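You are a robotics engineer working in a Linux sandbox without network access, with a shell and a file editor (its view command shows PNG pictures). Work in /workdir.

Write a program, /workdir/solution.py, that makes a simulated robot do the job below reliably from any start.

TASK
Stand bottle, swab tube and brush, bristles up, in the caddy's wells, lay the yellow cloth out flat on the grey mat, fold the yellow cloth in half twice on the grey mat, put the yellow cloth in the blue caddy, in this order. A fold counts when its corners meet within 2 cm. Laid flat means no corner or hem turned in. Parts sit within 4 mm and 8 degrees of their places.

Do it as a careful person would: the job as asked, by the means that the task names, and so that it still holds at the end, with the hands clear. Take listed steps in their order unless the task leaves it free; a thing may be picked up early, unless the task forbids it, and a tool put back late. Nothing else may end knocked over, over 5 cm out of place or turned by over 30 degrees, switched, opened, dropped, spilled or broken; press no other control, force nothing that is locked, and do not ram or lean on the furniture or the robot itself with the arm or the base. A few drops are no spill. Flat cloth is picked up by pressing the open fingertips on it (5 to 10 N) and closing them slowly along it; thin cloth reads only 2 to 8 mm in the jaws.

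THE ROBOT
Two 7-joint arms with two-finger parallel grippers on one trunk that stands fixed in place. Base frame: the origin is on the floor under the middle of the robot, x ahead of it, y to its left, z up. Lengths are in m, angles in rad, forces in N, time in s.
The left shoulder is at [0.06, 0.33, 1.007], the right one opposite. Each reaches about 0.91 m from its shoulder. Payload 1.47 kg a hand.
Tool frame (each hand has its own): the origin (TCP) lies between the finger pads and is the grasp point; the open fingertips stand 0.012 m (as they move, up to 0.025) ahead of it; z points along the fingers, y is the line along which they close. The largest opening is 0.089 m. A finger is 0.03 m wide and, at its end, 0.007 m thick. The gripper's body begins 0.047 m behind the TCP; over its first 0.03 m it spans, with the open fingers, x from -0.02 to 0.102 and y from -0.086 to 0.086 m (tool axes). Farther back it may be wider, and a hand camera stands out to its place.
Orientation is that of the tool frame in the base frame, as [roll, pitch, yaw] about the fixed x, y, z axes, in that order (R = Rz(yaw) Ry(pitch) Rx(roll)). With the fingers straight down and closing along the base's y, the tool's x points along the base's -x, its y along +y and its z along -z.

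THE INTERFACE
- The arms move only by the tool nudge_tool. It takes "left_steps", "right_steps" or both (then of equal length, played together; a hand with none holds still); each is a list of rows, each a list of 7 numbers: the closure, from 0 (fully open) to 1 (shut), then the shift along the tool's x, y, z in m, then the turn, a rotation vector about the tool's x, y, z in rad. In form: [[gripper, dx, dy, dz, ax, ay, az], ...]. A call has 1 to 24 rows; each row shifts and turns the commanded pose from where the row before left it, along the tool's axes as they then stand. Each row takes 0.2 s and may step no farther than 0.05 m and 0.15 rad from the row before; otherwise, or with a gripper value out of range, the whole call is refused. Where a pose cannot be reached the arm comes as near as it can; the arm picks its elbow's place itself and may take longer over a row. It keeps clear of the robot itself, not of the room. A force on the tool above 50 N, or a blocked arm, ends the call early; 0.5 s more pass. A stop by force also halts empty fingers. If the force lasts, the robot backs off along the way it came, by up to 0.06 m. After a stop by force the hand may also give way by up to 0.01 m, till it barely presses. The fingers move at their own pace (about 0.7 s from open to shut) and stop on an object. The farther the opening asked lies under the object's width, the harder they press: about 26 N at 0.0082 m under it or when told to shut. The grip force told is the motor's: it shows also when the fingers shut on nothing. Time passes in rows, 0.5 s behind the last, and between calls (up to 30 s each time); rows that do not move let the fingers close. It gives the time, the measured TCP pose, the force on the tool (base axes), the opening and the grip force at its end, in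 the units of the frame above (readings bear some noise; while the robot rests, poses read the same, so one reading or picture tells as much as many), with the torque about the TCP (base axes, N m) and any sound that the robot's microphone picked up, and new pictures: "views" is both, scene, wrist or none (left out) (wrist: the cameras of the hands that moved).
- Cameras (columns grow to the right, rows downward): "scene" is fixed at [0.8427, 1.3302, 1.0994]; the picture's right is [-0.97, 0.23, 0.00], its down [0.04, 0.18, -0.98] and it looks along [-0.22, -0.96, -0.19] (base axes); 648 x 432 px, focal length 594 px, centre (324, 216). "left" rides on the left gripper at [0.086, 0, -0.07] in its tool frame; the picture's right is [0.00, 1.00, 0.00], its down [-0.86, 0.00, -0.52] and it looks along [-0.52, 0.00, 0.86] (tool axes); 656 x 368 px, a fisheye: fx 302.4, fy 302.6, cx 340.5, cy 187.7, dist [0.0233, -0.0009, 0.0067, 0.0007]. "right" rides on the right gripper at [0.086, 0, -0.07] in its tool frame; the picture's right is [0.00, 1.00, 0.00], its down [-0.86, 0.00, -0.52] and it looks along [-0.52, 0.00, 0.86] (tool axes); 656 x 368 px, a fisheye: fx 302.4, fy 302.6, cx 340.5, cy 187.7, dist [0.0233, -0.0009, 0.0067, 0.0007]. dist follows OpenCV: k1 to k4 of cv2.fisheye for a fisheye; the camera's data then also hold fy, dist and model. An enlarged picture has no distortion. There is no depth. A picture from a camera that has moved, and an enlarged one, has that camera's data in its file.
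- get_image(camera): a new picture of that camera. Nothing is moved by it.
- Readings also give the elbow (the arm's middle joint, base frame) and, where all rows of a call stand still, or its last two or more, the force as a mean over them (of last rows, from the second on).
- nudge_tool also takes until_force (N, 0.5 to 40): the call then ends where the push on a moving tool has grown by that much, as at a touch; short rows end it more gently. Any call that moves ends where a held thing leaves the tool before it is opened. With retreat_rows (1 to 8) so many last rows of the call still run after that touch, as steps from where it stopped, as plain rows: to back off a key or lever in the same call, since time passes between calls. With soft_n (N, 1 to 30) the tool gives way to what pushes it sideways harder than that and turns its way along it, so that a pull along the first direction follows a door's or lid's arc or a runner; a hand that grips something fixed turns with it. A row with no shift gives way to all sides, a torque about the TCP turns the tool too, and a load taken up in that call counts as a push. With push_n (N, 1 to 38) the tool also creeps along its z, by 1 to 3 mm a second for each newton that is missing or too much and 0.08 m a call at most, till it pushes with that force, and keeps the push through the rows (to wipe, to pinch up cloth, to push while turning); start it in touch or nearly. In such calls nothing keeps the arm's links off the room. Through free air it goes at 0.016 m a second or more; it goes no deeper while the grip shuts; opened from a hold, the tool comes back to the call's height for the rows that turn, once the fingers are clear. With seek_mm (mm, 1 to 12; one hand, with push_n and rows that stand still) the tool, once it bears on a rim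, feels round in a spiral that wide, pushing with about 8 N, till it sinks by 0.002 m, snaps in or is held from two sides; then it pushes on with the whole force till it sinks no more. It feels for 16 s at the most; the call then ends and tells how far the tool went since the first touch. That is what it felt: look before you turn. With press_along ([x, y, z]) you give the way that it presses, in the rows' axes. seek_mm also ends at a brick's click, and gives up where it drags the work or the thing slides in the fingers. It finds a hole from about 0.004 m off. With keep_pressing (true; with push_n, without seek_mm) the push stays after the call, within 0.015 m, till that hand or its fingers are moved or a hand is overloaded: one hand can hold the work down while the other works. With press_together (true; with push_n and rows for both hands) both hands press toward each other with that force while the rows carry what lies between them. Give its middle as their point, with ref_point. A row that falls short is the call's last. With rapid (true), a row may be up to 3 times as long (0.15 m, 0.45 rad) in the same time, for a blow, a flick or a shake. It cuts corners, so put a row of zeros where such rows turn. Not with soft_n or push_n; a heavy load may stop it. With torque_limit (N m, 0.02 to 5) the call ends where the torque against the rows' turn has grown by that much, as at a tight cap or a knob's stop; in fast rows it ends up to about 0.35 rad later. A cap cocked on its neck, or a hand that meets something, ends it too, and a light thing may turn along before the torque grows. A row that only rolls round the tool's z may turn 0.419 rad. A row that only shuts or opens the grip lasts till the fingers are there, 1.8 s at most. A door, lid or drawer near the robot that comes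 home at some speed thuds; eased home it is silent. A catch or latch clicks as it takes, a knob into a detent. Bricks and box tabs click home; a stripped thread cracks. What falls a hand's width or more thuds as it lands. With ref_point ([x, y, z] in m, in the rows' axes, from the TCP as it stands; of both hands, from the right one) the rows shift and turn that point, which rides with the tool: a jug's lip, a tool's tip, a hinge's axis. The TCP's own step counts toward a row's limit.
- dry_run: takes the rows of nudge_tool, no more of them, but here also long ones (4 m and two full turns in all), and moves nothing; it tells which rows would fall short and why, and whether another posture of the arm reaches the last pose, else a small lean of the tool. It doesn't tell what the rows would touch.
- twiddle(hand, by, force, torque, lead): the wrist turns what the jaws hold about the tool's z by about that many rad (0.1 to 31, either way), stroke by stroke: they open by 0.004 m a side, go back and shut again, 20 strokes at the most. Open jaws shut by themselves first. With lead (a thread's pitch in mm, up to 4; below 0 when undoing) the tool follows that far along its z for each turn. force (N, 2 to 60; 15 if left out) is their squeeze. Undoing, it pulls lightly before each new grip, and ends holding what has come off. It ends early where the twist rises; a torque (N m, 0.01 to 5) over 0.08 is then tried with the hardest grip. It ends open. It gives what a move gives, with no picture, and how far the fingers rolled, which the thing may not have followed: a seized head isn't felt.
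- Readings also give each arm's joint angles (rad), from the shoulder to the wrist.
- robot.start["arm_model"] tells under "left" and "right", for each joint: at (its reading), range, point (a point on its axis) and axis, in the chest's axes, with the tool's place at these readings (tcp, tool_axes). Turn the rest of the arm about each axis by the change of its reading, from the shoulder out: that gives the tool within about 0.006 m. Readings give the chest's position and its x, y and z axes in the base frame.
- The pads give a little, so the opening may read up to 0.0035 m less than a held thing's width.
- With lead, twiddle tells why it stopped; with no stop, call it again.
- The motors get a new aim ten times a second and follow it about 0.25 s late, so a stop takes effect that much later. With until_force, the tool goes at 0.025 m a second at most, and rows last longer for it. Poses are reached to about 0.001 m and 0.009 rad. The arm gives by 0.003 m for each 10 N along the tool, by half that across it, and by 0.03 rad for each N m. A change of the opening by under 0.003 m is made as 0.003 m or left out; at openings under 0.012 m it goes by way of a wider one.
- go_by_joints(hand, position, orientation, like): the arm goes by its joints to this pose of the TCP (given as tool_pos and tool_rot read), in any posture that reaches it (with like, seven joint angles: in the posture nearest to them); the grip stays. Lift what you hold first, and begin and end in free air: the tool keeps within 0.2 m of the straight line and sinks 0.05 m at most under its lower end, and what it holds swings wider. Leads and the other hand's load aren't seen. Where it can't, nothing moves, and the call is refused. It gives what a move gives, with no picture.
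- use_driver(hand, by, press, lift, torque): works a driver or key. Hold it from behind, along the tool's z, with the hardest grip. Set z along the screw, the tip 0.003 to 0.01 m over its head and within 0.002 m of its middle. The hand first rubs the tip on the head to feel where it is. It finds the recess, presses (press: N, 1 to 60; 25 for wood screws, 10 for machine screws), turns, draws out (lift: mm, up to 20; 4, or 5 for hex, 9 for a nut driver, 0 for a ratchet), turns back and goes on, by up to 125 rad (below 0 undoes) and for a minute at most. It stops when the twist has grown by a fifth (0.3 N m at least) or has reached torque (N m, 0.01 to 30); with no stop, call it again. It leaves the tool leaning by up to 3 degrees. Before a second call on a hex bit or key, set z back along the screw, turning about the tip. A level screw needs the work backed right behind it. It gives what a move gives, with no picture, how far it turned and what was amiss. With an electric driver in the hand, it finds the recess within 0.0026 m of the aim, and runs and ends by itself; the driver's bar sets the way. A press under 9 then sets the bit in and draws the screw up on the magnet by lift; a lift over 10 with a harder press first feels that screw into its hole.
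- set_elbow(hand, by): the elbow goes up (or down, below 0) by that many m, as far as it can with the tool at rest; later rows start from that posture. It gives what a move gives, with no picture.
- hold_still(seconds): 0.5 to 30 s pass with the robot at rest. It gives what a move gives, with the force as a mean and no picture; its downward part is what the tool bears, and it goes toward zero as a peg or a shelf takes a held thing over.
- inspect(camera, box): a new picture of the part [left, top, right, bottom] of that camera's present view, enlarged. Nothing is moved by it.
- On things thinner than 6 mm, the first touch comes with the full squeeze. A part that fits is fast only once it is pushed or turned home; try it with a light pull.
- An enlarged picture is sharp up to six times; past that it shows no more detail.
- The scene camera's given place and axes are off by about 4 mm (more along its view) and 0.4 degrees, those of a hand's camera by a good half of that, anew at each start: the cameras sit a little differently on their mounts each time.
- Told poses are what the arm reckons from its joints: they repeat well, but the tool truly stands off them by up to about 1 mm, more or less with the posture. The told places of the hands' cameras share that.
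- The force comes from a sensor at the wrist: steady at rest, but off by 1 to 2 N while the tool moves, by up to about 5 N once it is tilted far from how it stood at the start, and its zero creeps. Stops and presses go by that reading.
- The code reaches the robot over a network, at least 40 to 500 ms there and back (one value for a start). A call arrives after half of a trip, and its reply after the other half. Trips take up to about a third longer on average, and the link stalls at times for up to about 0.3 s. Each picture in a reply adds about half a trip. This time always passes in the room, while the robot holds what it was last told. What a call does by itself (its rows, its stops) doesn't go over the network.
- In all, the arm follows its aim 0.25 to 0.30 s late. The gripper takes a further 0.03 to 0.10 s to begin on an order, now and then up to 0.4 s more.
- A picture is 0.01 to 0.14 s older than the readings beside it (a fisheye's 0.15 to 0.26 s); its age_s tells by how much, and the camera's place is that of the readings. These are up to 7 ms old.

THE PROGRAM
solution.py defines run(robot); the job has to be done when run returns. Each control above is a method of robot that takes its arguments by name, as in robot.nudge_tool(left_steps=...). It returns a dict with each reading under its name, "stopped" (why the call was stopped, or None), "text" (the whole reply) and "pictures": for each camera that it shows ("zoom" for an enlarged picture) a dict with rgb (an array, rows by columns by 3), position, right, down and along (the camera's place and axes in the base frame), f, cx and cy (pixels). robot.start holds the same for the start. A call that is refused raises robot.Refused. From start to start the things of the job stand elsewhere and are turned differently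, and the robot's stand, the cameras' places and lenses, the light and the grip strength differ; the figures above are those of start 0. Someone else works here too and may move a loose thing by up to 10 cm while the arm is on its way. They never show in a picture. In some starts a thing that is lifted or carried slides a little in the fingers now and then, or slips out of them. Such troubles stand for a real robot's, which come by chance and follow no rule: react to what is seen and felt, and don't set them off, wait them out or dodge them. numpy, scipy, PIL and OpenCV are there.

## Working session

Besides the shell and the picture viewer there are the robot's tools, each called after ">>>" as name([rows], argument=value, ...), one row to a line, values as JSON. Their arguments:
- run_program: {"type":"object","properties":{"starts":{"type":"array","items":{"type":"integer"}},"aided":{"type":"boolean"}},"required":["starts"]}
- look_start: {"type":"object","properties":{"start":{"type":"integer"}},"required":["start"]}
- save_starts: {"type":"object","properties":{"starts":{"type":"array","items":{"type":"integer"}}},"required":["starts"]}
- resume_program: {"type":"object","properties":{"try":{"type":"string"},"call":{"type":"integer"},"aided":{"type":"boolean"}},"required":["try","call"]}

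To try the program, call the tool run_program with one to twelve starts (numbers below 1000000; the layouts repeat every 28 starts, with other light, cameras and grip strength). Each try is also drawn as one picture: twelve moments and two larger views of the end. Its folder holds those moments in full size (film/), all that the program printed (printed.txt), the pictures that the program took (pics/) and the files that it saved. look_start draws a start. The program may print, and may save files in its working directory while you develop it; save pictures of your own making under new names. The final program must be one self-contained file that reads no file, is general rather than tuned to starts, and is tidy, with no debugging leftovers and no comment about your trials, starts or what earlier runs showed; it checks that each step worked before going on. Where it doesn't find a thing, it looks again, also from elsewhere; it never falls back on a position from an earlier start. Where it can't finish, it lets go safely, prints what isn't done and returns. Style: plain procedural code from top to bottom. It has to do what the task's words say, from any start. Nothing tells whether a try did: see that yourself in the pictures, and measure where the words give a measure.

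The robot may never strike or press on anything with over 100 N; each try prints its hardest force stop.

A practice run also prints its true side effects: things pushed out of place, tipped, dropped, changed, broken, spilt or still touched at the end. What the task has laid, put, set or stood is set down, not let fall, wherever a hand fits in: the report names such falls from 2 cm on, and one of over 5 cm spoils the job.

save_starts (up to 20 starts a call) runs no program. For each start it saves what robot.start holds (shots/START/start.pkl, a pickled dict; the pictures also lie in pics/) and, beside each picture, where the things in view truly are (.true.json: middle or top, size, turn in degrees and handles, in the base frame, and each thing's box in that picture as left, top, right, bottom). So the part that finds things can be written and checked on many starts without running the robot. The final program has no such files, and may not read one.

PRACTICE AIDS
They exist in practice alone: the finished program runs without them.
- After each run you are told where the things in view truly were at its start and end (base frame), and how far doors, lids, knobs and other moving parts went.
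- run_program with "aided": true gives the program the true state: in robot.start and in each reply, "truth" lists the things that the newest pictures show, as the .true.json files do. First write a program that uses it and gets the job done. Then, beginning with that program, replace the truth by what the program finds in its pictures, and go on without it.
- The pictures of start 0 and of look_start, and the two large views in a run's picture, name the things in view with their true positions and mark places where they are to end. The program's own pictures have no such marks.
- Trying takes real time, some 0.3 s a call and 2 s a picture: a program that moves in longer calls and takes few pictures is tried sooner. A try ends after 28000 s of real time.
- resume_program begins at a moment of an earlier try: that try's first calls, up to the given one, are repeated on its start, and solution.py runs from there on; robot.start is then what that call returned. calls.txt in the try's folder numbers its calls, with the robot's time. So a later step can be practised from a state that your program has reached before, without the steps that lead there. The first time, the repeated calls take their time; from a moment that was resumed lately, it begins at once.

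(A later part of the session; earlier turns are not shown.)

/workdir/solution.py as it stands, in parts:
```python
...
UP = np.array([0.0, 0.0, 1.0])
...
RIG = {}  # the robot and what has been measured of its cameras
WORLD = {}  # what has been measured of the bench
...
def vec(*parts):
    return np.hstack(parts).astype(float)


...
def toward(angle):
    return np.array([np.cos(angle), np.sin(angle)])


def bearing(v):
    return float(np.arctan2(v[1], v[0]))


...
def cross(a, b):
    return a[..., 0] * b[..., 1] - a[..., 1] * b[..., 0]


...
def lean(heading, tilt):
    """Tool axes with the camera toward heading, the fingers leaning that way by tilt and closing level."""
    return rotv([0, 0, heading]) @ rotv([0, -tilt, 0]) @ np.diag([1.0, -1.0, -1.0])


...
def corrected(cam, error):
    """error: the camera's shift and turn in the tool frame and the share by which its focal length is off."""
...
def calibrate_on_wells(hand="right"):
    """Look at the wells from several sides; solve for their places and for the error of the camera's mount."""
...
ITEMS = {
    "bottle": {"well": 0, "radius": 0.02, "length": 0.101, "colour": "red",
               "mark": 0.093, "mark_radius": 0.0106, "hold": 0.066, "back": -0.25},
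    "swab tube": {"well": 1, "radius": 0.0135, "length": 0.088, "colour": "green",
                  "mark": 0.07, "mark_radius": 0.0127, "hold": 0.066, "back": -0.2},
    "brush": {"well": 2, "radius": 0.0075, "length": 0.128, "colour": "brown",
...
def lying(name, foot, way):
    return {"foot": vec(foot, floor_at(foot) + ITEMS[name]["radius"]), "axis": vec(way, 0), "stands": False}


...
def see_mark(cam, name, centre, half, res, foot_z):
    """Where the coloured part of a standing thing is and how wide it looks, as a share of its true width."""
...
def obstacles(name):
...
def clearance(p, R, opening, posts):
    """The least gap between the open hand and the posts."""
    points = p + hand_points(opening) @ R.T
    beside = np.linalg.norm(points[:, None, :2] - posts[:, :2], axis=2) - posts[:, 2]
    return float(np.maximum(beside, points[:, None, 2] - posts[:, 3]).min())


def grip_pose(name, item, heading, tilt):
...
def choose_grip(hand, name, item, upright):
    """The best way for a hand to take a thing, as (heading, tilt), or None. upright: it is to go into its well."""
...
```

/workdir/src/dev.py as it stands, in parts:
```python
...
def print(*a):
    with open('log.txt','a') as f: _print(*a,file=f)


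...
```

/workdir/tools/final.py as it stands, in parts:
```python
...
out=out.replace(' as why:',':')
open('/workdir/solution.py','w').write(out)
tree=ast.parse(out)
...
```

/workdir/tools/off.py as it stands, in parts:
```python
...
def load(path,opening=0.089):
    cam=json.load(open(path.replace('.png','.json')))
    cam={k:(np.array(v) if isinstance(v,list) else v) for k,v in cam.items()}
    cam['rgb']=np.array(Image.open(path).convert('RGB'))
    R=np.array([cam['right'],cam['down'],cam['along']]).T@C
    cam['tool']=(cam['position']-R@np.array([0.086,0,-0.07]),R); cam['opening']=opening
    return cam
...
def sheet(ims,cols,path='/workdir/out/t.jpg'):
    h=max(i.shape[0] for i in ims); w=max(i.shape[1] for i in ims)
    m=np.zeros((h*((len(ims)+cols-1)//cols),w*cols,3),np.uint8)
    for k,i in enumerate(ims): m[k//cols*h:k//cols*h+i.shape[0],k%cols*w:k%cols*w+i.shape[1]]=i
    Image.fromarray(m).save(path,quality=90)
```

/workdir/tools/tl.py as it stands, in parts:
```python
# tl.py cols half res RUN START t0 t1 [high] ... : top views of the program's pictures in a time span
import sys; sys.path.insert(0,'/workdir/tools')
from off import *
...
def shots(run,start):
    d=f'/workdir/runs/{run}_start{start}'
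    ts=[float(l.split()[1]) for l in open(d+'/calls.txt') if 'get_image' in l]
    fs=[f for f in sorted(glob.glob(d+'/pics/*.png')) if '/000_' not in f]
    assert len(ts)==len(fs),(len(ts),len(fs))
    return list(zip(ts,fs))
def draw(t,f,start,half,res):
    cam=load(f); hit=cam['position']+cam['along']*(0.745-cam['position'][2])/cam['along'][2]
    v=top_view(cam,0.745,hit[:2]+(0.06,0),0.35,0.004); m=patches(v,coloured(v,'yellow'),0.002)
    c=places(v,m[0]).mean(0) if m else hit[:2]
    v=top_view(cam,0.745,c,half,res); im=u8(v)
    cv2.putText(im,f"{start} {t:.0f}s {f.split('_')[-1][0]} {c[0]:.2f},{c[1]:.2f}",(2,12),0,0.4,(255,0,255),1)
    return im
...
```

>>> run_program(starts=[1021,1025,1026,1027,1028,1029,1030,1031,1032,1033,1034])

```text
start 1021: the program ran to its end; ended at 722 s after 356 calls; force stops 0; side effects: none; picture: runs/094_start1021/film.png
truly, at the start (base frame, m): flux cleaner bottle middle [0.569, 0.348, 0.79], turned -158.0 degrees; swab tube middle [0.678, 0.542, 0.784], turned 126.0 degrees; flux brush middle [0.57, 0.518, 0.747], turned -179.0 degrees; yellow cloth middle [0.772, 0.382, 0.758], its own corners [[0.809, 0.399, 0.741], [0.841, 0.312, 0.741], [0.821, 0.309, 0.755], [0.645, 0.448, 0.741]], 31% lying open; grey mat top [0.71, 0.08, 0.742], turned -90.0 degrees; blue caddy top [0.647, -0.24, 0.744], turned -90.0 degrees
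truly, at the end (base frame, m): flux cleaner bottle middle [0.787, -0.173, 0.794], turned 179.0 degrees; swab tube middle [0.787, -0.244, 0.788], turned 60.0 degrees; flux brush middle [0.786, -0.303, 0.808], turned 167.0 degrees; yellow cloth middle [0.641, -0.238, 0.749], its own corners [[0.699, -0.155, 0.758], [0.7, -0.163, 0.757], [0.702, -0.171, 0.757], [0.698, -0.157, 0.755]], 26% lying open; grey mat top [0.71, 0.08, 0.742], turned -90.0 degrees; blue caddy top [0.651, -0.235, 0.744], turned -90.0 degrees; blue caddy middle [0.679, -0.235, 0.76], turned -90.0 degrees
  129 s: the bottle stands in its well
  187 s: the swab tube stands in its well
  336 s: the brush stands in its well
  338 s: spreading the cloth
  504 s: the cloth lies flat on the mat
  565 s: the cloth is folded once, to 0.152 by 0.303 m
  672 s: the cloth is folded twice, to 0.154 by 0.150 m
  708 s: the folded cloth lies in the caddy
All is in the caddy.

start 1025: the program ran to its end; ended at 741 s after 365 calls; force stops 0; side effects: none; picture: runs/094_start1025/film.png
truly, at the start (base frame, m): flux cleaner bottle middle [0.534, 0.322, 0.79], turned -93.0 degrees; swab tube middle [0.685, 0.515, 0.784], turned 132.0 degrees; flux brush middle [0.545, 0.502, 0.747], turned -174.0 degrees; yellow cloth middle [0.791, 0.38, 0.758], its own corners [[0.821, 0.419, 0.741], [0.863, 0.35, 0.759], [0.851, 0.314, 0.761], [0.666, 0.437, 0.741]], 30% lying open; grey mat top [0.71, 0.08, 0.742], turned -90.0 degrees; blue caddy top [0.647, -0.24, 0.744], turned -90.0 degrees; blue caddy middle [0.675, -0.24, 0.76], turned -90.0 degrees
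truly, at the end (base frame, m): flux cleaner bottle middle [0.791, -0.176, 0.794], turned -135.0 degrees; swab tube middle [0.787, -0.244, 0.788], turned 55.0 degrees; flux brush middle [0.783, -0.304, 0.808], turned 79.0 degrees; yellow cloth middle [0.641, -0.234, 0.749], its own corners [[0.707, -0.157, 0.757], [0.712, -0.171, 0.752], [0.71, -0.174, 0.754], [0.704, -0.157, 0.747]], 24% lying open; grey mat top [0.71, 0.08, 0.742], turned -90.0 degrees; blue caddy top [0.652, -0.229, 0.744], turned -93.0 degrees; blue caddy middle [0.68, -0.231, 0.76], turned -93.0 degrees
  117 s: the bottle stands in its well
  174 s: the swab tube stands in its well
  276 s: the brush stands in its well
  278 s: spreading the cloth
  488 s: the cloth lies flat on the mat
  550 s: the cloth is folded once, to 0.154 by 0.307 m
  698 s: the cloth is folded twice, to 0.157 by 0.154 m
  728 s: the folded cloth lies in the caddy
All is in the caddy.

start 1026: the program ran to its end; ended at 619 s after 325 calls; force stops 0; side effects: none; picture: runs/094_start1026/film.png
truly, at the start (base frame, m): flux cleaner bottle middle [0.556, 0.297, 0.79], turned -89.0 degrees; swab tube middle [0.547, 0.369, 0.784], turned -97.0 degrees; flux brush middle [0.661, 0.536, 0.747], turned 154.0 degrees; yellow cloth middle [0.791, 0.41, 0.757], its own corners [[0.809, 0.454, 0.741], [0.878, 0.397, 0.741], [0.861, 0.352, 0.76], [0.651, 0.439, 0.741]], 30% lying open; grey mat top [0.71, 0.08, 0.742], turned -90.0 degrees; blue caddy top [0.647, -0.24, 0.744], turned -90.0 degrees
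truly, at the end (base frame, m): flux cleaner bottle middle [0.784, -0.179, 0.794], turned -96.0 degrees; swab tube middle [0.782, -0.248, 0.788], turned -151.0 degrees; flux brush middle [0.782, -0.309, 0.808], turned -42.0 degrees; yellow cloth middle [0.638, -0.248, 0.75], its own corners [[0.698, -0.165, 0.754], [0.69, -0.171, 0.761], [0.696, -0.175, 0.758], [0.698, -0.166, 0.746]], 26% lying open; grey mat top [0.71, 0.08, 0.742], turned -90.0 degrees; blue caddy top [0.647, -0.24, 0.744], turned -90.0 degrees; blue caddy middle [0.675, -0.24, 0.76], turned -90.0 degrees
   94 s: the bottle stands in its well
  149 s: the swab tube stands in its well
  248 s: the brush stands in its well
  250 s: spreading the cloth
  417 s: the cloth lies flat on the mat
  476 s: the cloth is folded once, to 0.151 by 0.299 m
  577 s: the cloth is folded twice, to 0.152 by 0.149 m
  606 s: the folded cloth lies in the caddy
All is in the caddy.

start 1027: the program ran to its end; ended at 798 s after 348 calls; force stops 0; side effects: none; picture: runs/094_start1027/film.png
truly, at the start (base frame, m): flux cleaner bottle middle [0.567, 0.319, 0.79], turned -39.0 degrees; swab tube middle [0.614, 0.52, 0.784], turned -151.0 degrees; flux brush middle [0.562, 0.501, 0.747], turned 175.0 degrees; yellow cloth middle [0.752, 0.379, 0.758], its own corners [[0.773, 0.412, 0.741], [0.834, 0.347, 0.742], [0.796, 0.315, 0.759], [0.623, 0.445, 0.741]], 31% lying open; grey mat top [0.71, 0.08, 0.742], turned -90.0 degrees; blue caddy top [0.647, -0.24, 0.744], turned -90.0 degrees; blue caddy middle [0.675, -0.24, 0.76], turned -90.0 degrees
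truly, at the end (base frame, m): flux cleaner bottle middle [0.782, -0.178, 0.794], turned -90.0 degrees; swab tube middle [0.782, -0.248, 0.788], turned 144.0 degrees; flux brush middle [0.782, -0.308, 0.808], turned -42.0 degrees; yellow cloth middle [0.633, -0.242, 0.749], its own corners [[0.692, -0.164, 0.749], [0.687, -0.156, 0.747], [0.69, -0.16, 0.755], [0.69, -0.165, 0.747]], 26% lying open; grey mat top [0.71, 0.08, 0.742], turned -90.0 degrees; blue caddy top [0.647, -0.24, 0.744], turned -90.0 degrees; blue caddy middle [0.675, -0.24, 0.76], turned -90.0 degrees
  110 s: the bottle stands in its well
  178 s: the swab tube stands in its well
  326 s: the brush stands in its well
  329 s: spreading the cloth
  559 s: the cloth lies flat on the mat
  629 s: the cloth is folded once, to 0.149 by 0.299 m
  746 s: the cloth is folded twice, to 0.155 by 0.153 m
  780 s: the folded cloth lies in the caddy
All is in the caddy.

start 1028: the program ran to its end; ended at 333 s after 203 calls; force stops 0; side effects: none; picture: runs/094_start1028/film.png
truly, at the start (base frame, m): flux cleaner bottle middle [0.569, 0.31, 0.79], turned 80.0 degrees; swab tube middle [0.545, 0.384, 0.784], turned -84.0 degrees; flux brush middle [0.545, 0.483, 0.747], turned -168.0 degrees; yellow cloth middle [0.749, 0.373, 0.76], its own corners [[0.779, 0.406, 0.741], [0.839, 0.322, 0.759], [0.807, 0.309, 0.748], [0.627, 0.417, 0.741]], 28% lying open; grey mat top [0.71, 0.08, 0.742], turned -90.0 degrees; blue caddy top [0.647, -0.24, 0.744], turned -90.0 degrees
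truly, at the end (base frame, m): flux cleaner bottle middle [0.792, -0.159, 0.794], turned 57.0 degrees; swab tube middle [0.681, -0.159, 0.757], turned -99.0 degrees; flux brush middle [0.545, 0.483, 0.747], turned -168.0 degrees; yellow cloth middle [0.749, 0.373, 0.76], its own corners [[0.779, 0.406, 0.741], [0.839, 0.322, 0.759], [0.807, 0.309, 0.748], [0.627, 0.417, 0.741]], 28% lying open; grey mat top [0.71, 0.08, 0.742], turned -90.0 degrees; blue caddy top [0.655, -0.22, 0.744], turned -91.0 degrees; blue caddy middle [0.683, -0.22, 0.76], turned -91.0 degrees
  140 s: the bottle stands in its well
  330 s: stopped, because the swab tube did not go into its well
Not put away: swab tube, brush, yellow cloth

start 1029: the program ran to its end; ended at 777 s after 331 calls; force stops 0; side effects: none; picture: runs/094_start1029/film.png
truly, at the start (base frame, m): flux cleaner bottle middle [0.544, 0.303, 0.79], turned -148.0 degrees; swab tube middle [0.524, 0.404, 0.784], turned 0.0 degrees; flux brush middle [0.562, 0.514, 0.747], turned -175.0 degrees; yellow cloth middle [0.754, 0.369, 0.758], its own corners [[0.78, 0.403, 0.741], [0.832, 0.339, 0.753], [0.798, 0.313, 0.786], [0.642, 0.447, 0.741]], 27% lying open; grey mat top [0.71, 0.08, 0.742], turned -90.0 degrees; blue caddy top [0.647, -0.24, 0.744], turned -90.0 degrees; blue caddy middle [0.675, -0.24, 0.76], turned -90.0 degrees
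truly, at the end (base frame, m): flux cleaner bottle middle [0.783, -0.17, 0.794], turned 176.0 degrees; swab tube middle [0.786, -0.24, 0.788], turned -54.0 degrees; flux brush middle [0.787, -0.299, 0.808], turned -42.0 degrees; yellow cloth middle [0.633, -0.246, 0.749], its own corners [[0.693, -0.167, 0.758], [0.694, -0.172, 0.759], [0.698, -0.178, 0.759], [0.683, -0.172, 0.755]], 25% lying open; grey mat top [0.71, 0.08, 0.742], turned -90.0 degrees; blue caddy top [0.648, -0.236, 0.744], turned -88.0 degrees; blue caddy middle [0.676, -0.235, 0.76], turned -88.0 degrees
  112 s: the bottle stands in its well
  180 s: the swab tube stands in its well
  342 s: the brush stands in its well
  344 s: spreading the cloth
  536 s: the cloth lies flat on the mat
  605 s: the cloth is folded once, to 0.152 by 0.303 m
  721 s: the cloth is folded twice, to 0.154 by 0.150 m
  759 s: the folded cloth lies in the caddy
All is in the caddy.

start 1030: the program ran to its end; ended at 643 s after 328 calls; force stops 0; side effects: none; picture: runs/094_start1030/film.png
truly, at the start (base frame, m): flux cleaner bottle middle [0.509, 0.312, 0.79], turned 45.0 degrees; swab tube middle [0.691, 0.524, 0.784], turned 52.0 degrees; flux brush middle [0.538, 0.463, 0.747], turned 176.0 degrees; yellow cloth middle [0.779, 0.403, 0.757], its own corners [[0.805, 0.424, 0.741], [0.87, 0.33, 0.741], [0.835, 0.332, 0.75], [0.646, 0.465, 0.741]], 33% lying open; grey mat top [0.71, 0.08, 0.742], turned -90.0 degrees; blue caddy top [0.647, -0.24, 0.744], turned -90.0 degrees
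truly, at the end (base frame, m): flux cleaner bottle middle [0.783, -0.179, 0.794], turned 5.0 degrees; swab tube middle [0.783, -0.248, 0.788], turned -10.0 degrees; flux brush middle [0.781, -0.308, 0.808], turned -42.0 degrees; yellow cloth middle [0.634, -0.24, 0.749], its own corners [[0.7, -0.159, 0.753], [0.692, -0.162, 0.752], [0.697, -0.178, 0.756], [0.697, -0.161, 0.75]], 26% lying open; grey mat top [0.71, 0.08, 0.742], turned -90.0 degrees; blue caddy top [0.647, -0.239, 0.744], turned -90.0 degrees; blue caddy middle [0.675, -0.24, 0.76], turned -90.0 degrees
   96 s: the bottle stands in its well
  152 s: the swab tube stands in its well
  267 s: the brush stands in its well
  270 s: spreading the cloth
  430 s: the cloth lies flat on the mat
  492 s: the cloth is folded once, to 0.150 by 0.300 m
  597 s: the cloth is folded twice, to 0.153 by 0.151 m
  630 s: the folded cloth lies in the caddy
All is in the caddy.

start 1031: the program ran to its end; ended at 139 s after 63 calls; force stops 0; side effects: none; picture: runs/094_start1031/film.png
truly, at the start (base frame, m): flux cleaner bottle middle [0.543, 0.302, 0.79], turned -72.0 degrees; swab tube middle [0.636, 0.575, 0.784], turned -17.0 degrees; flux brush middle [0.567, 0.484, 0.747], turned -176.0 degrees; yellow cloth middle [0.769, 0.402, 0.759], its own corners [[0.804, 0.424, 0.741], [0.843, 0.36, 0.757], [0.829, 0.351, 0.785], [0.643, 0.467, 0.741]], 28% lying open; grey mat top [0.71, 0.08, 0.742], turned -90.0 degrees; blue caddy top [0.647, -0.24, 0.744], turned -90.0 degrees
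truly, at the end (base frame, m): flux cleaner bottle middle [0.784, -0.109, 0.799], turned -165.0 degrees; swab tube middle [0.636, 0.575, 0.784], turned -17.0 degrees; flux brush middle [0.567, 0.484, 0.747], turned -176.0 degrees; yellow cloth middle [0.769, 0.402, 0.759], its own corners [[0.804, 0.424, 0.741], [0.843, 0.36, 0.757], [0.829, 0.351, 0.785], [0.643, 0.467, 0.741]], 28% lying open; grey mat top [0.71, 0.08, 0.742], turned -90.0 degrees; blue caddy top [0.659, -0.209, 0.744], turned -90.0 degrees; blue caddy middle [0.687, -0.209, 0.76], turned -90.0 degrees
  135 s: stopped, because the bottle is out of reach
Not put away: bottle, swab tube, brush, yellow cloth

start 1032: the program ran to its end; ended at 716 s after 338 calls; force stops 0; side effects: none; picture: runs/094_start1032/film.png
truly, at the start (base frame, m): flux cleaner bottle middle [0.565, 0.314, 0.79], turned -106.0 degrees; swab tube middle [0.511, 0.212, 0.784], turned -12.0 degrees; flux brush middle [0.533, 0.47, 0.747], turned -174.0 degrees; yellow cloth middle [0.753, 0.368, 0.757], its own corners [[0.784, 0.403, 0.742], [0.826, 0.334, 0.758], [0.806, 0.304, 0.763], [0.622, 0.431, 0.741]], 32% lying open; grey mat top [0.71, 0.08, 0.742], turned -90.0 degrees; blue caddy top [0.647, -0.24, 0.744], turned -90.0 degrees
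truly, at the end (base frame, m): flux cleaner bottle middle [0.786, -0.176, 0.794], turned -151.0 degrees; swab tube middle [0.787, -0.247, 0.788], turned -41.0 degrees; flux brush middle [0.79, -0.307, 0.808], turned -41.0 degrees; yellow cloth middle [0.64, -0.246, 0.751], its own corners [[0.695, -0.161, 0.754], [0.692, -0.169, 0.753], [0.695, -0.173, 0.756], [0.695, -0.163, 0.747]], 25% lying open; grey mat top [0.71, 0.08, 0.742], turned -90.0 degrees; blue caddy top [0.651, -0.243, 0.744], turned -88.0 degrees; blue caddy middle [0.679, -0.242, 0.76], turned -88.0 degrees
  116 s: the bottle stands in its well
  175 s: the swab tube stands in its well
  267 s: the brush stands in its well
  269 s: spreading the cloth
  491 s: the cloth lies flat on the mat
  554 s: the cloth is folded once, to 0.152 by 0.301 m
  667 s: the cloth is folded twice, to 0.154 by 0.148 m
  702 s: the folded cloth lies in the caddy
All is in the caddy.

start 1033: the program ran to its end; ended at 765 s after 365 calls; force stops 0; side effects: none; picture: runs/094_start1033/film.png
truly, at the start (base frame, m): flux cleaner bottle middle [0.532, 0.28, 0.791], turned 68.0 degrees; swab tube middle [0.58, 0.344, 0.784], turned 62.0 degrees; flux brush middle [0.567, 0.467, 0.747], turned 174.0 degrees; yellow cloth middle [0.749, 0.443, 0.756], its own corners [[0.778, 0.458, 0.743], [0.824, 0.393, 0.749], [0.794, 0.364, 0.777], [0.623, 0.519, 0.741]], 33% lying open; grey mat top [0.71, 0.08, 0.742], turned -90.0 degrees; blue caddy top [0.647, -0.24, 0.744], turned -90.0 degrees
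truly, at the end (base frame, m): flux cleaner bottle middle [0.78, -0.182, 0.794], turned 23.0 degrees; swab tube middle [0.779, -0.253, 0.788], turned -39.0 degrees; flux brush middle [0.777, -0.312, 0.808], turned -132.0 degrees; yellow cloth middle [0.629, -0.249, 0.749], its own corners [[0.689, -0.175, 0.749], [0.689, -0.166, 0.75], [0.692, -0.172, 0.752], [0.692, -0.176, 0.749]], 26% lying open; grey mat top [0.71, 0.08, 0.742], turned -90.0 degrees; blue caddy top [0.643, -0.243, 0.744], turned -91.0 degrees; blue caddy middle [0.671, -0.243, 0.76], turned -91.0 degrees
  110 s: the bottle stands in its well
  279 s: the swab tube stands in its well
  415 s: the brush stands in its well
  418 s: spreading the cloth
  537 s: the cloth lies flat on the mat
  603 s: the cloth is folded once, to 0.150 by 0.302 m
  716 s: the cloth is folded twice, to 0.155 by 0.152 m
  749 s: the folded cloth lies in the caddy
All is in the caddy.

start 1034: the program ran to its end; ended at 1028 s after 395 calls; force stops 0; side effects: none; picture: runs/094_start1034/film.png
truly, at the start (base frame, m): flux cleaner bottle middle [0.568, 0.313, 0.79], turned 82.0 degrees; swab tube middle [0.747, 0.508, 0.784], turned -48.0 degrees; flux brush middle [0.543, 0.429, 0.747], turned -174.0 degrees; yellow cloth middle [0.723, 0.397, 0.756], its own corners [[0.773, 0.429, 0.741], [0.76, 0.319, 0.748], [0.754, 0.293, 0.741], [0.608, 0.445, 0.741]], 36% lying open; grey mat top [0.71, 0.08, 0.742], turned -90.0 degrees; blue caddy top [0.647, -0.24, 0.744], turned -90.0 degrees
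truly, at the end (base frame, m): flux cleaner bottle middle [0.785, -0.177, 0.794], turned 89.0 degrees; swab tube middle [0.785, -0.248, 0.788], turned -108.0 degrees; flux brush middle [0.785, -0.307, 0.808], turned -41.0 degrees; yellow cloth middle [0.643, 0.159, 0.747], its own corners [[0.715, 0.226, 0.747], [0.709, 0.235, 0.752], [0.711, 0.226, 0.758], [0.696, 0.21, 0.745]], 26% lying open; grey mat top [0.71, 0.08, 0.742], turned -90.0 degrees; blue caddy top [0.649, -0.24, 0.744], turned -89.0 degrees; blue caddy middle [0.677, -0.24, 0.76], turned -89.0 degrees
  155 s: the bottle stands in its well
  228 s: the swab tube stands in its well
  493 s: the brush stands in its well
  496 s: spreading the cloth
  824 s: the cloth lies flat on the mat
  896 s: the cloth is folded once, to 0.153 by 0.305 m
 1023 s: stopped, because the yellow cloth did not come to lie folded in the caddy
Not put away: yellow cloth
```

```bash
cd /workdir; for d in runs/094_start*; do echo "$d $(date -u -r $d/solution.py +%T) $(date -u -r $d/printed.txt +%T) $(tail -1 $d/calls.txt | cut -d' ' -f2)"; done; cat > /tmp/g.py <<'E'
import sys; sys.path.insert(0,'/workdir/tools')
from off import *
from tl import shots
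ims=[]
for s,t0,t1 in ((1031,75,140),(1028,160,240)):
  n=0
  for t,f in shots('094',s):
    if t0<t<t1 and n<15:
        c=load(f); print(s,t,f[-13:],c['position'].round(3),c['along'].round(2)); im=np.ascontiguousarray(cv2.resize(c['rgb'][:,60:620],None,fx=0.68,fy=0.68)); cv2.putText(im,f'{s} {t}',(2,14),0,0.5,(255,0,255),2); ims.append(im); n+=1
sheet(ims,5)
E
python3 /tmp/g.py; awk '$2>70' runs/094_start1031/calls.txt | sed 's/ s nudge_tool//' | tr '\n' ';'; echo; awk '$2>160 && $2<260' runs/094_start1028/calls.txt | sed 's/ s nudge_tool//'| tr '\n' ';'
```

```text
runs/094_start1021 08:51:36 09:13:04 722.2
runs/094_start1025 08:52:01 09:14:22 741.4
runs/094_start1026 08:52:01 09:11:01 619.0
runs/094_start1027 08:51:37 09:14:20 797.4
runs/094_start1028 08:51:35 08:58:06 332.9
runs/094_start1029 08:51:36 09:13:59 776.5
runs/094_start1030 08:51:59 09:10:41 643.1
runs/094_start1031 08:51:36 08:54:23 139.0
runs/094_start1032 08:52:01 09:14:03 715.6
runs/094_start1033 08:51:36 09:12:14 764.7
runs/094_start1034 08:51:58 09:18:45 1027.5
1031 85.2 054_right.png [0.708 0.01  1.011] [ 0. -0. -1.]
1031 87.7 057_right.png [0.738 0.027 0.994] [ 0.  0. -1.]
1031 102.9 066_right.png [ 0.773 -0.18   0.987] [ 0. -0. -1.]
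1031 133.4 079_right.png [ 0.74  -0.079  1.01 ] [ 0. -0. -1.]
1031 135.8 082_right.png [ 0.787 -0.108  1.011] [ 0. -0. -1.]
1028 174.5 113_right.png [0.71  0.008 1.01 ] [-0.  0. -1.]
1028 176.4 115_right.png [0.738 0.029 0.981] [ 0.01 -0.   -1.  ]
1028 196.1 128_right.png [ 0.733 -0.197  1.012] [ 0.   -0.01 -1.  ]
1028 197.9 130_right.png [ 0.673 -0.158  1.012] [ 0.  0. -1.]
1028 199.8 132_right.png [ 0.65  -0.206  1.011] [ 0.  0. -1.]
1028 201.8 134_right.png [ 0.65  -0.106  1.012] [-0.    0.01 -1.  ]
1028 204.8 137_right.png [ 0.738 -0.168  0.893] [-0.51  0.07 -0.86]
1028 211.5 141_right.png [ 0.676 -0.159  1.012] [-0. -0. -1.]
1028 213.3 143_right.png [ 0.65  -0.205  1.011] [ 0.  0. -1.]
1028 215.3 145_right.png [ 0.65  -0.104  1.011] [ 0.01 -0.   -1.  ]
1028 218.4 148_right.png [ 0.74  -0.167  0.893] [-0.51  0.08 -0.85]
1028 225.2 152_right.png [ 0.675 -0.158  1.012] [ 0.01  0.   -1.  ]
1028 227.0 154_right.png [ 0.651 -0.204  1.011] [ 0.  0. -1.]
1028 229.1 156_right.png [ 0.65  -0.104  1.011] [-0.  0. -1.]
1028 232.2 159_right.png [ 0.739 -0.168  0.893] [-0.51  0.07 -0.85]
35 71.9;36 74.4;37 76.0;38 77.7;39 81.3;40 84.8;41 85.2 s get_image;42 87.2;43 87.7 s get_image;44 91.9;45 93.0;46 94.8;47 97.0;48 98.3;49 102.5;50 102.9 s get_image;51 105.1;52 106.5;53 120.2;54 121.5;55 124.1;56 125.6;57 128.6;58 130.0 s go_by_joints;59 133.0;60 133.4 s get_image;61 135.4;62 135.8 s get_image;63 139.0;
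83 162.7;84 164.8;85 166.6;86 168.0;87 171.4;88 174.3;89 174.5 s get_image;90 176.2;91 176.4 s get_image;92 179.7;93 180.6;94 181.9;95 183.3;96 184.2;97 187.6;98 188.8;99 191.7;100 193.6 s go_by_joints;101 195.9;102 196.1 s get_image;103 197.8;104 197.9 s get_image;105 199.6;106 199.8 s get_image;107 201.7;108 201.8 s get_image;109 204.7;110 204.8 s get_image;111 207.6;112 208.7;113 211.3;114 211.5 s get_image;115 213.1;116 213.3 s get_image;117 215.1;118 215.3 s get_image;119 218.2;120 218.4 s get_image;121 221.2;122 222.4;123 225.0;124 225.2 s get_image;125 226.8;126 227.0 s get_image;127 228.8;128 229.1 s get_image;129 232.0;130 232.2 s get_image;131 234.9;132 236.0;133 238.6;134 238.7 s get_image;135 240.4;136 240.5 s get_image;137 242.3;138 242.5 s get_image;139 245.4;140 245.5 s get_image;141 248.2;142 249.4;143 251.9;144 252.1 s get_image;145 253.8;146 254.0 s get_image;147 255.8;148 256.0 s get_image;149 258.8;150 259.0 s get_image;
```

View /workdir/out/t.jpg

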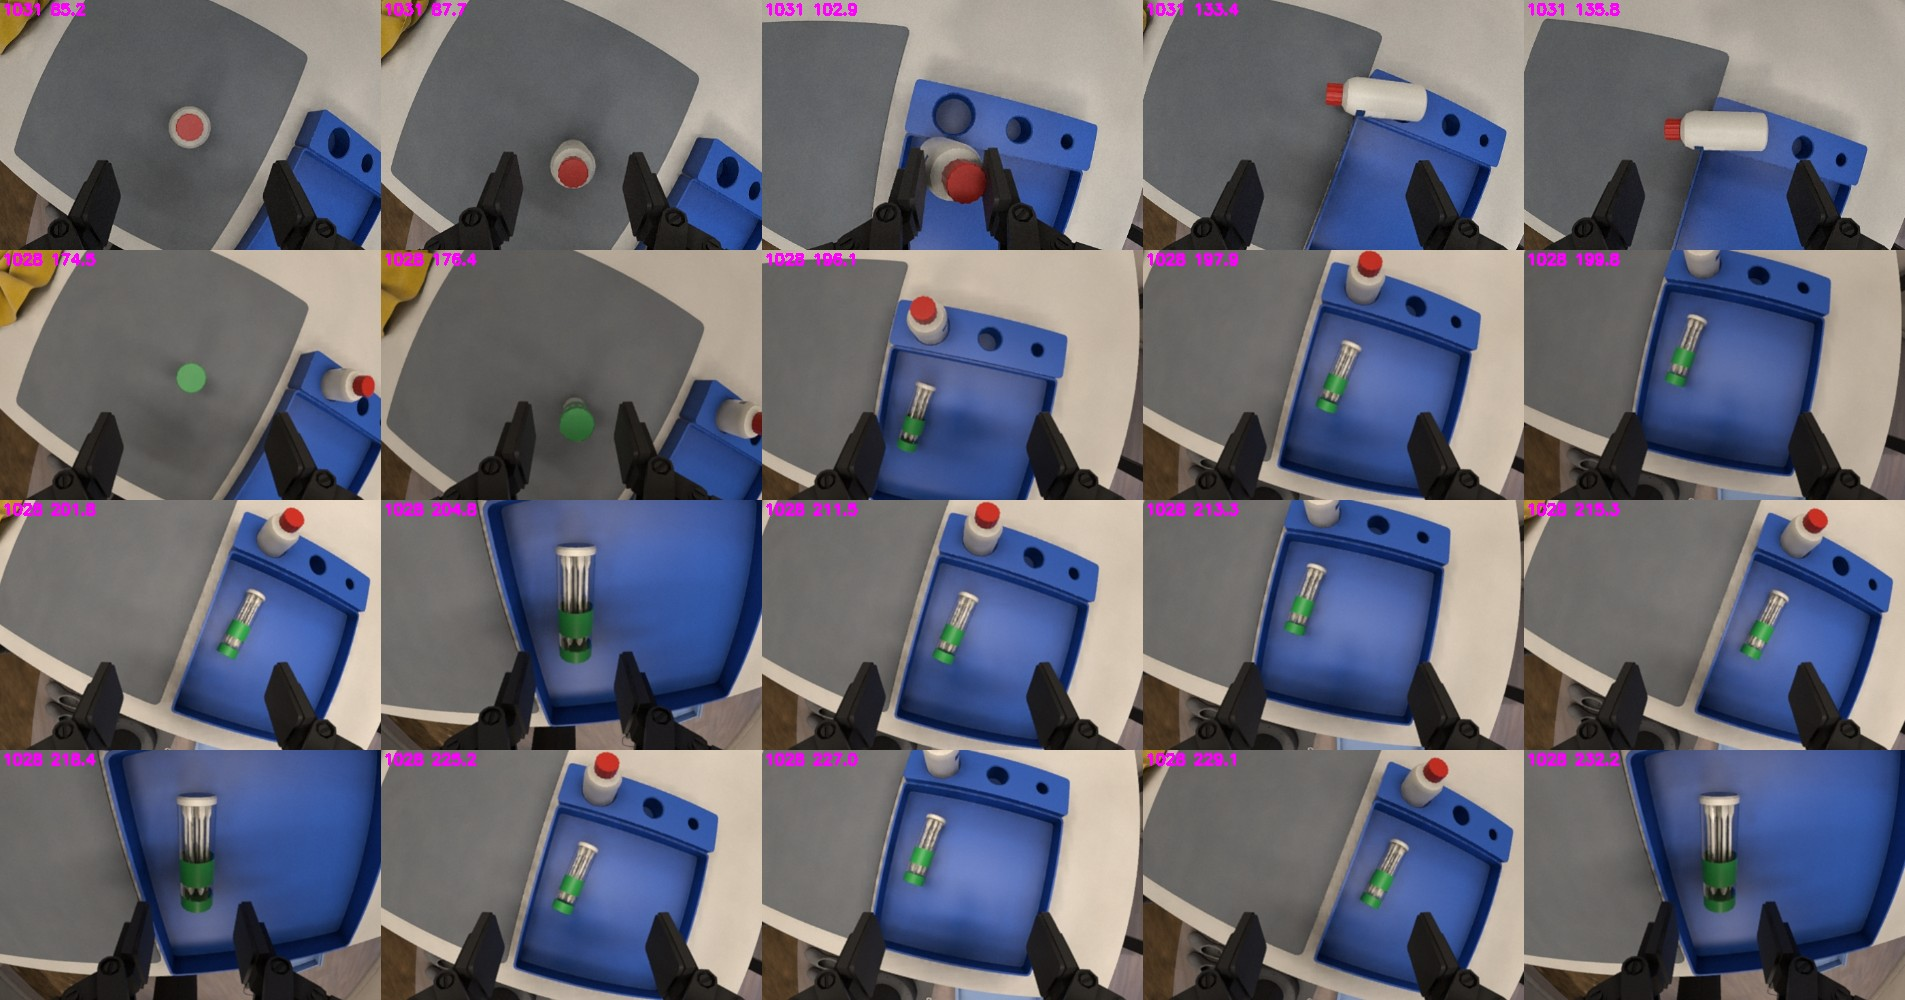

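View /workdir/runs/094_start1031/film.png

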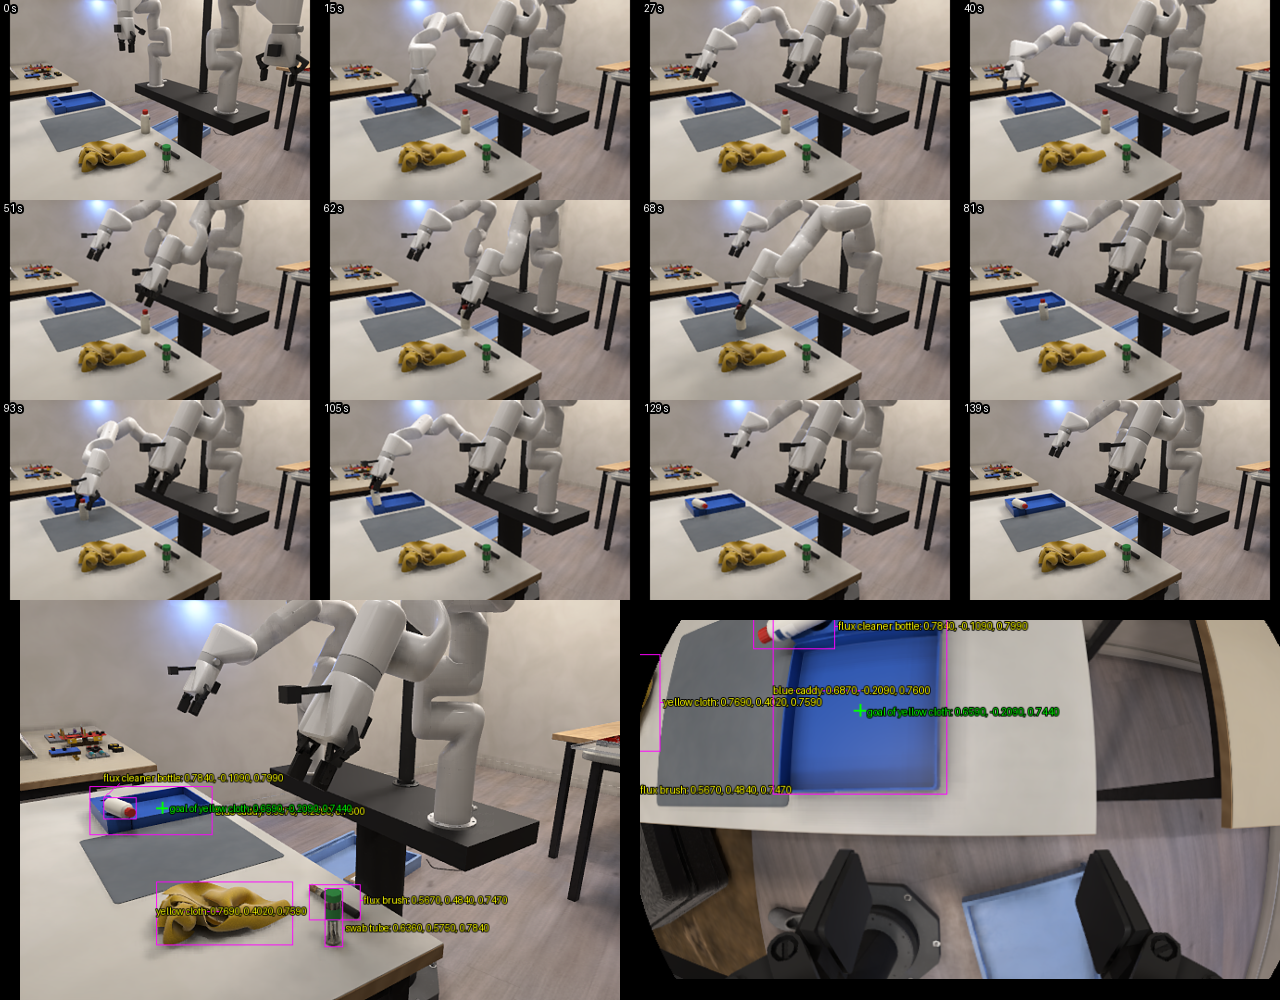

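```bash
cd /workdir && cat > /tmp/i.py <<'E'
import sys; sys.path.insert(0,'/workdir/tools')
from off import *
from tl import shots
from multiprocessing import Pool
exec(open('/workdir/solution.py').read())
np.set_printoptions(precision=1,suppress=True,linewidth=200)
def job(a):
    global look
    run,s=a; S=shots(run,s); RIG.update(right=np.zeros(7),left=np.zeros(7)); WORLD.update(table=0.74,table_doubt=0.0005)
    it=iter([f for t,f in S if t>15]); look=lambda hand,*a,**k: corrected(load(next(it)),RIG[hand])
    try: calibrate_on_wells()
    except Exception: return [],[]
    calls=[l.split() for l in open(f'/workdir/runs/{run}_start{s}/calls.txt')]; out=[];ims=[]
    for t,f in S:
        if not 60<t<300 or 'right' not in f: continue
        c=json.load(open(f.replace('.png','.json'))); q=c['position']
        if not(c['along'][2]<-0.99 and 0.965<q[2]<0.995 and q[1]<-0.1 and 0.755<q[0]<0.8): continue
        name='bottle' if q[2]>0.9825 and abs(q[1]-WORLD['wells'][0][1])<0.03 else 'swab tube'; spec=ITEMS[name]
        c=corrected(load(f,2*spec['radius']),RIG['right']); p,R=c['tool']; foot=p+0.006*R[:,2]-spec['hold']*UP
        at,size=see_mark(c,name,foot,0.035,0.0004,foot[2])
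        k=[i for i,l in enumerate(calls) if float(l[1])==t][-1]; d=np.diff([float(l[1]) for l in calls[k:k+5]])
        out.append(f"{run} {s} {t} {name[:4]} {None if at is None else (vec(at-foot[:2],0)@lean(bearing(np.cross(UP,R[:,1])),0))[:2]*1000} {size:.2f} {d}")
        if d.max()>4 or s in(1026,): im=np.ascontiguousarray(c['rgb'][100:368,200:480]); cv2.putText(im,f'{s} {t}',(2,14),0,0.5,(255,0,255),2); ims.append(im)
    return out,ims
R=Pool(8).map(job,[('094',s) for s in (1021,1025,1026,1027,1028,1029,1030,1031,1032,1033,1034)]+[('093',s) for s in (1013,1015,1017,1018,1020,1022)])
print('\n'.join(l for o,_ in R for l in o)); sheet([i for _,m in R for i in m],6)
WORLD.update(table=0.74,edge=0.495,mat=vec(0.71,0.08,0),things={},heap=np.zeros((0,4)),wells=np.array([[0.792,-0.159,0.78],[0.791,-0.228,0.78],[0.790,-0.288,0.78]]))
it=lying('swab tube',vec(0.725,-0.166),toward(np.pi-0.15)); w=choose_grip('right','swab tube',it,False); p,Rr=grip_pose('swab tube',it,*w)
print(w,[round(clearance(p,Rr,0.027+k,obstacles('swab tube'))*1000,1) for k in (0.024,0.012,0.007)])
E
OMP_NUM_THREADS=1 timeout 100 python3 /tmp/i.py
```

```text
094 1021 176.3 swab [-3.6  0. ] 0.66 [1.7 4.6 1.4 1.4]
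094 1025 88.2 bott [-2.7 -1.6] 1.01 [ 1.8  2.7 19.2  2.3]
094 1025 163.1 swab [-6.7 -0.5] 0.68 [1.7 4.4 1.7 1.4]
094 1026 83.6 bott [-0.1 -0.1] 0.99 [1.7 4.4 1.4 1.3]
094 1026 139.1 swab [-5.1 -0.3] 0.65 [1.7 4.4 1.6 1.1]
094 1027 97.7 bott [-0.7 -0.1] 1.04 [2.1 4.8 1.7 1.6]
094 1027 165.9 swab [-5.1 -0.2] 0.66 [2.1 4.9 1.9 1.6]
094 1028 88.3 bott [11.9  3. ] 0.63 [ 1.9  1.4 10.9  1. ]
094 1028 129.4 bott [-2.2 -1.5] 1.03 [1.8 4.6 1.5 1.3]
094 1029 100.8 bott [-1.7 -1.1] 1.03 [2.1 4.7 1.7 1.5]
094 1029 168.3 swab [-6.4 -0.4] 0.67 [2.  4.8 1.8 1.6]
094 1030 85.8 bott [-2.8 -1.4] 1.00 [1.7 4.5 1.5 1.3]
094 1030 141.6 swab [-5.7 -0.3] 0.67 [1.6 4.5 1.6 1.3]
094 1031 102.9 bott [12.6  3.5] 0.63 [ 2.2  1.4 13.7  1.3]
094 1032 105.6 bott [-0.9 -0.4] 1.02 [1.8 4.6 1.5 1.3]
094 1032 164.7 swab [-5.8 -0.5] 0.66 [1.7 4.5 1.7 1.4]
094 1033 98.1 bott [-2.5 -0.2] 1.03 [1.9 4.7 1.6 1.6]
094 1033 217.8 swab [-5.  -0.2] 0.64 [ 2.   1.5 17.5  1.2]
094 1033 268.1 swab [-5.  -0.2] 0.66 [1.8 4.7 1.8 1.4]
094 1034 215.4 swab [-5.6  0.3] 0.66 [2.4 4.9 2.1 1.9]
093 1013 116.7 bott [-2.5 -0.5] 1.04 [1.9 4.4 1.6 2.1]
093 1013 181.8 swab [-5.7 -0.5] 0.67 [1.9 4.7 1.7 1.5]
093 1015 260.3 swab [-3.2  0. ] 0.66 [1.8 4.5 1.6 1.3]
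093 1017 205.4 swab [-7.7 -0.3] 0.67 [1.7 4.4 2.2 1.4]
093 1018 99.8 bott [-3.  -0.6] 1.01 [2.  4.6 1.7 1.5]
093 1018 166.3 swab [-6.3 -0.1] 0.68 [2.  4.9 1.9 1.5]
093 1020 98.7 bott [-1.4  0.4] 1.02 [2.  4.6 1.4 1.5]
093 1020 166.1 swab [-5.6 -0.1] 0.66 [ 2.   3.  19.5  2.2]
093 1022 86.9 bott [-1.7 -1.5] 1.00 [1.8 4.6 1.6 1.3]
(6.133185307179586, 0) [3.7, 8.6, 10.9]
```

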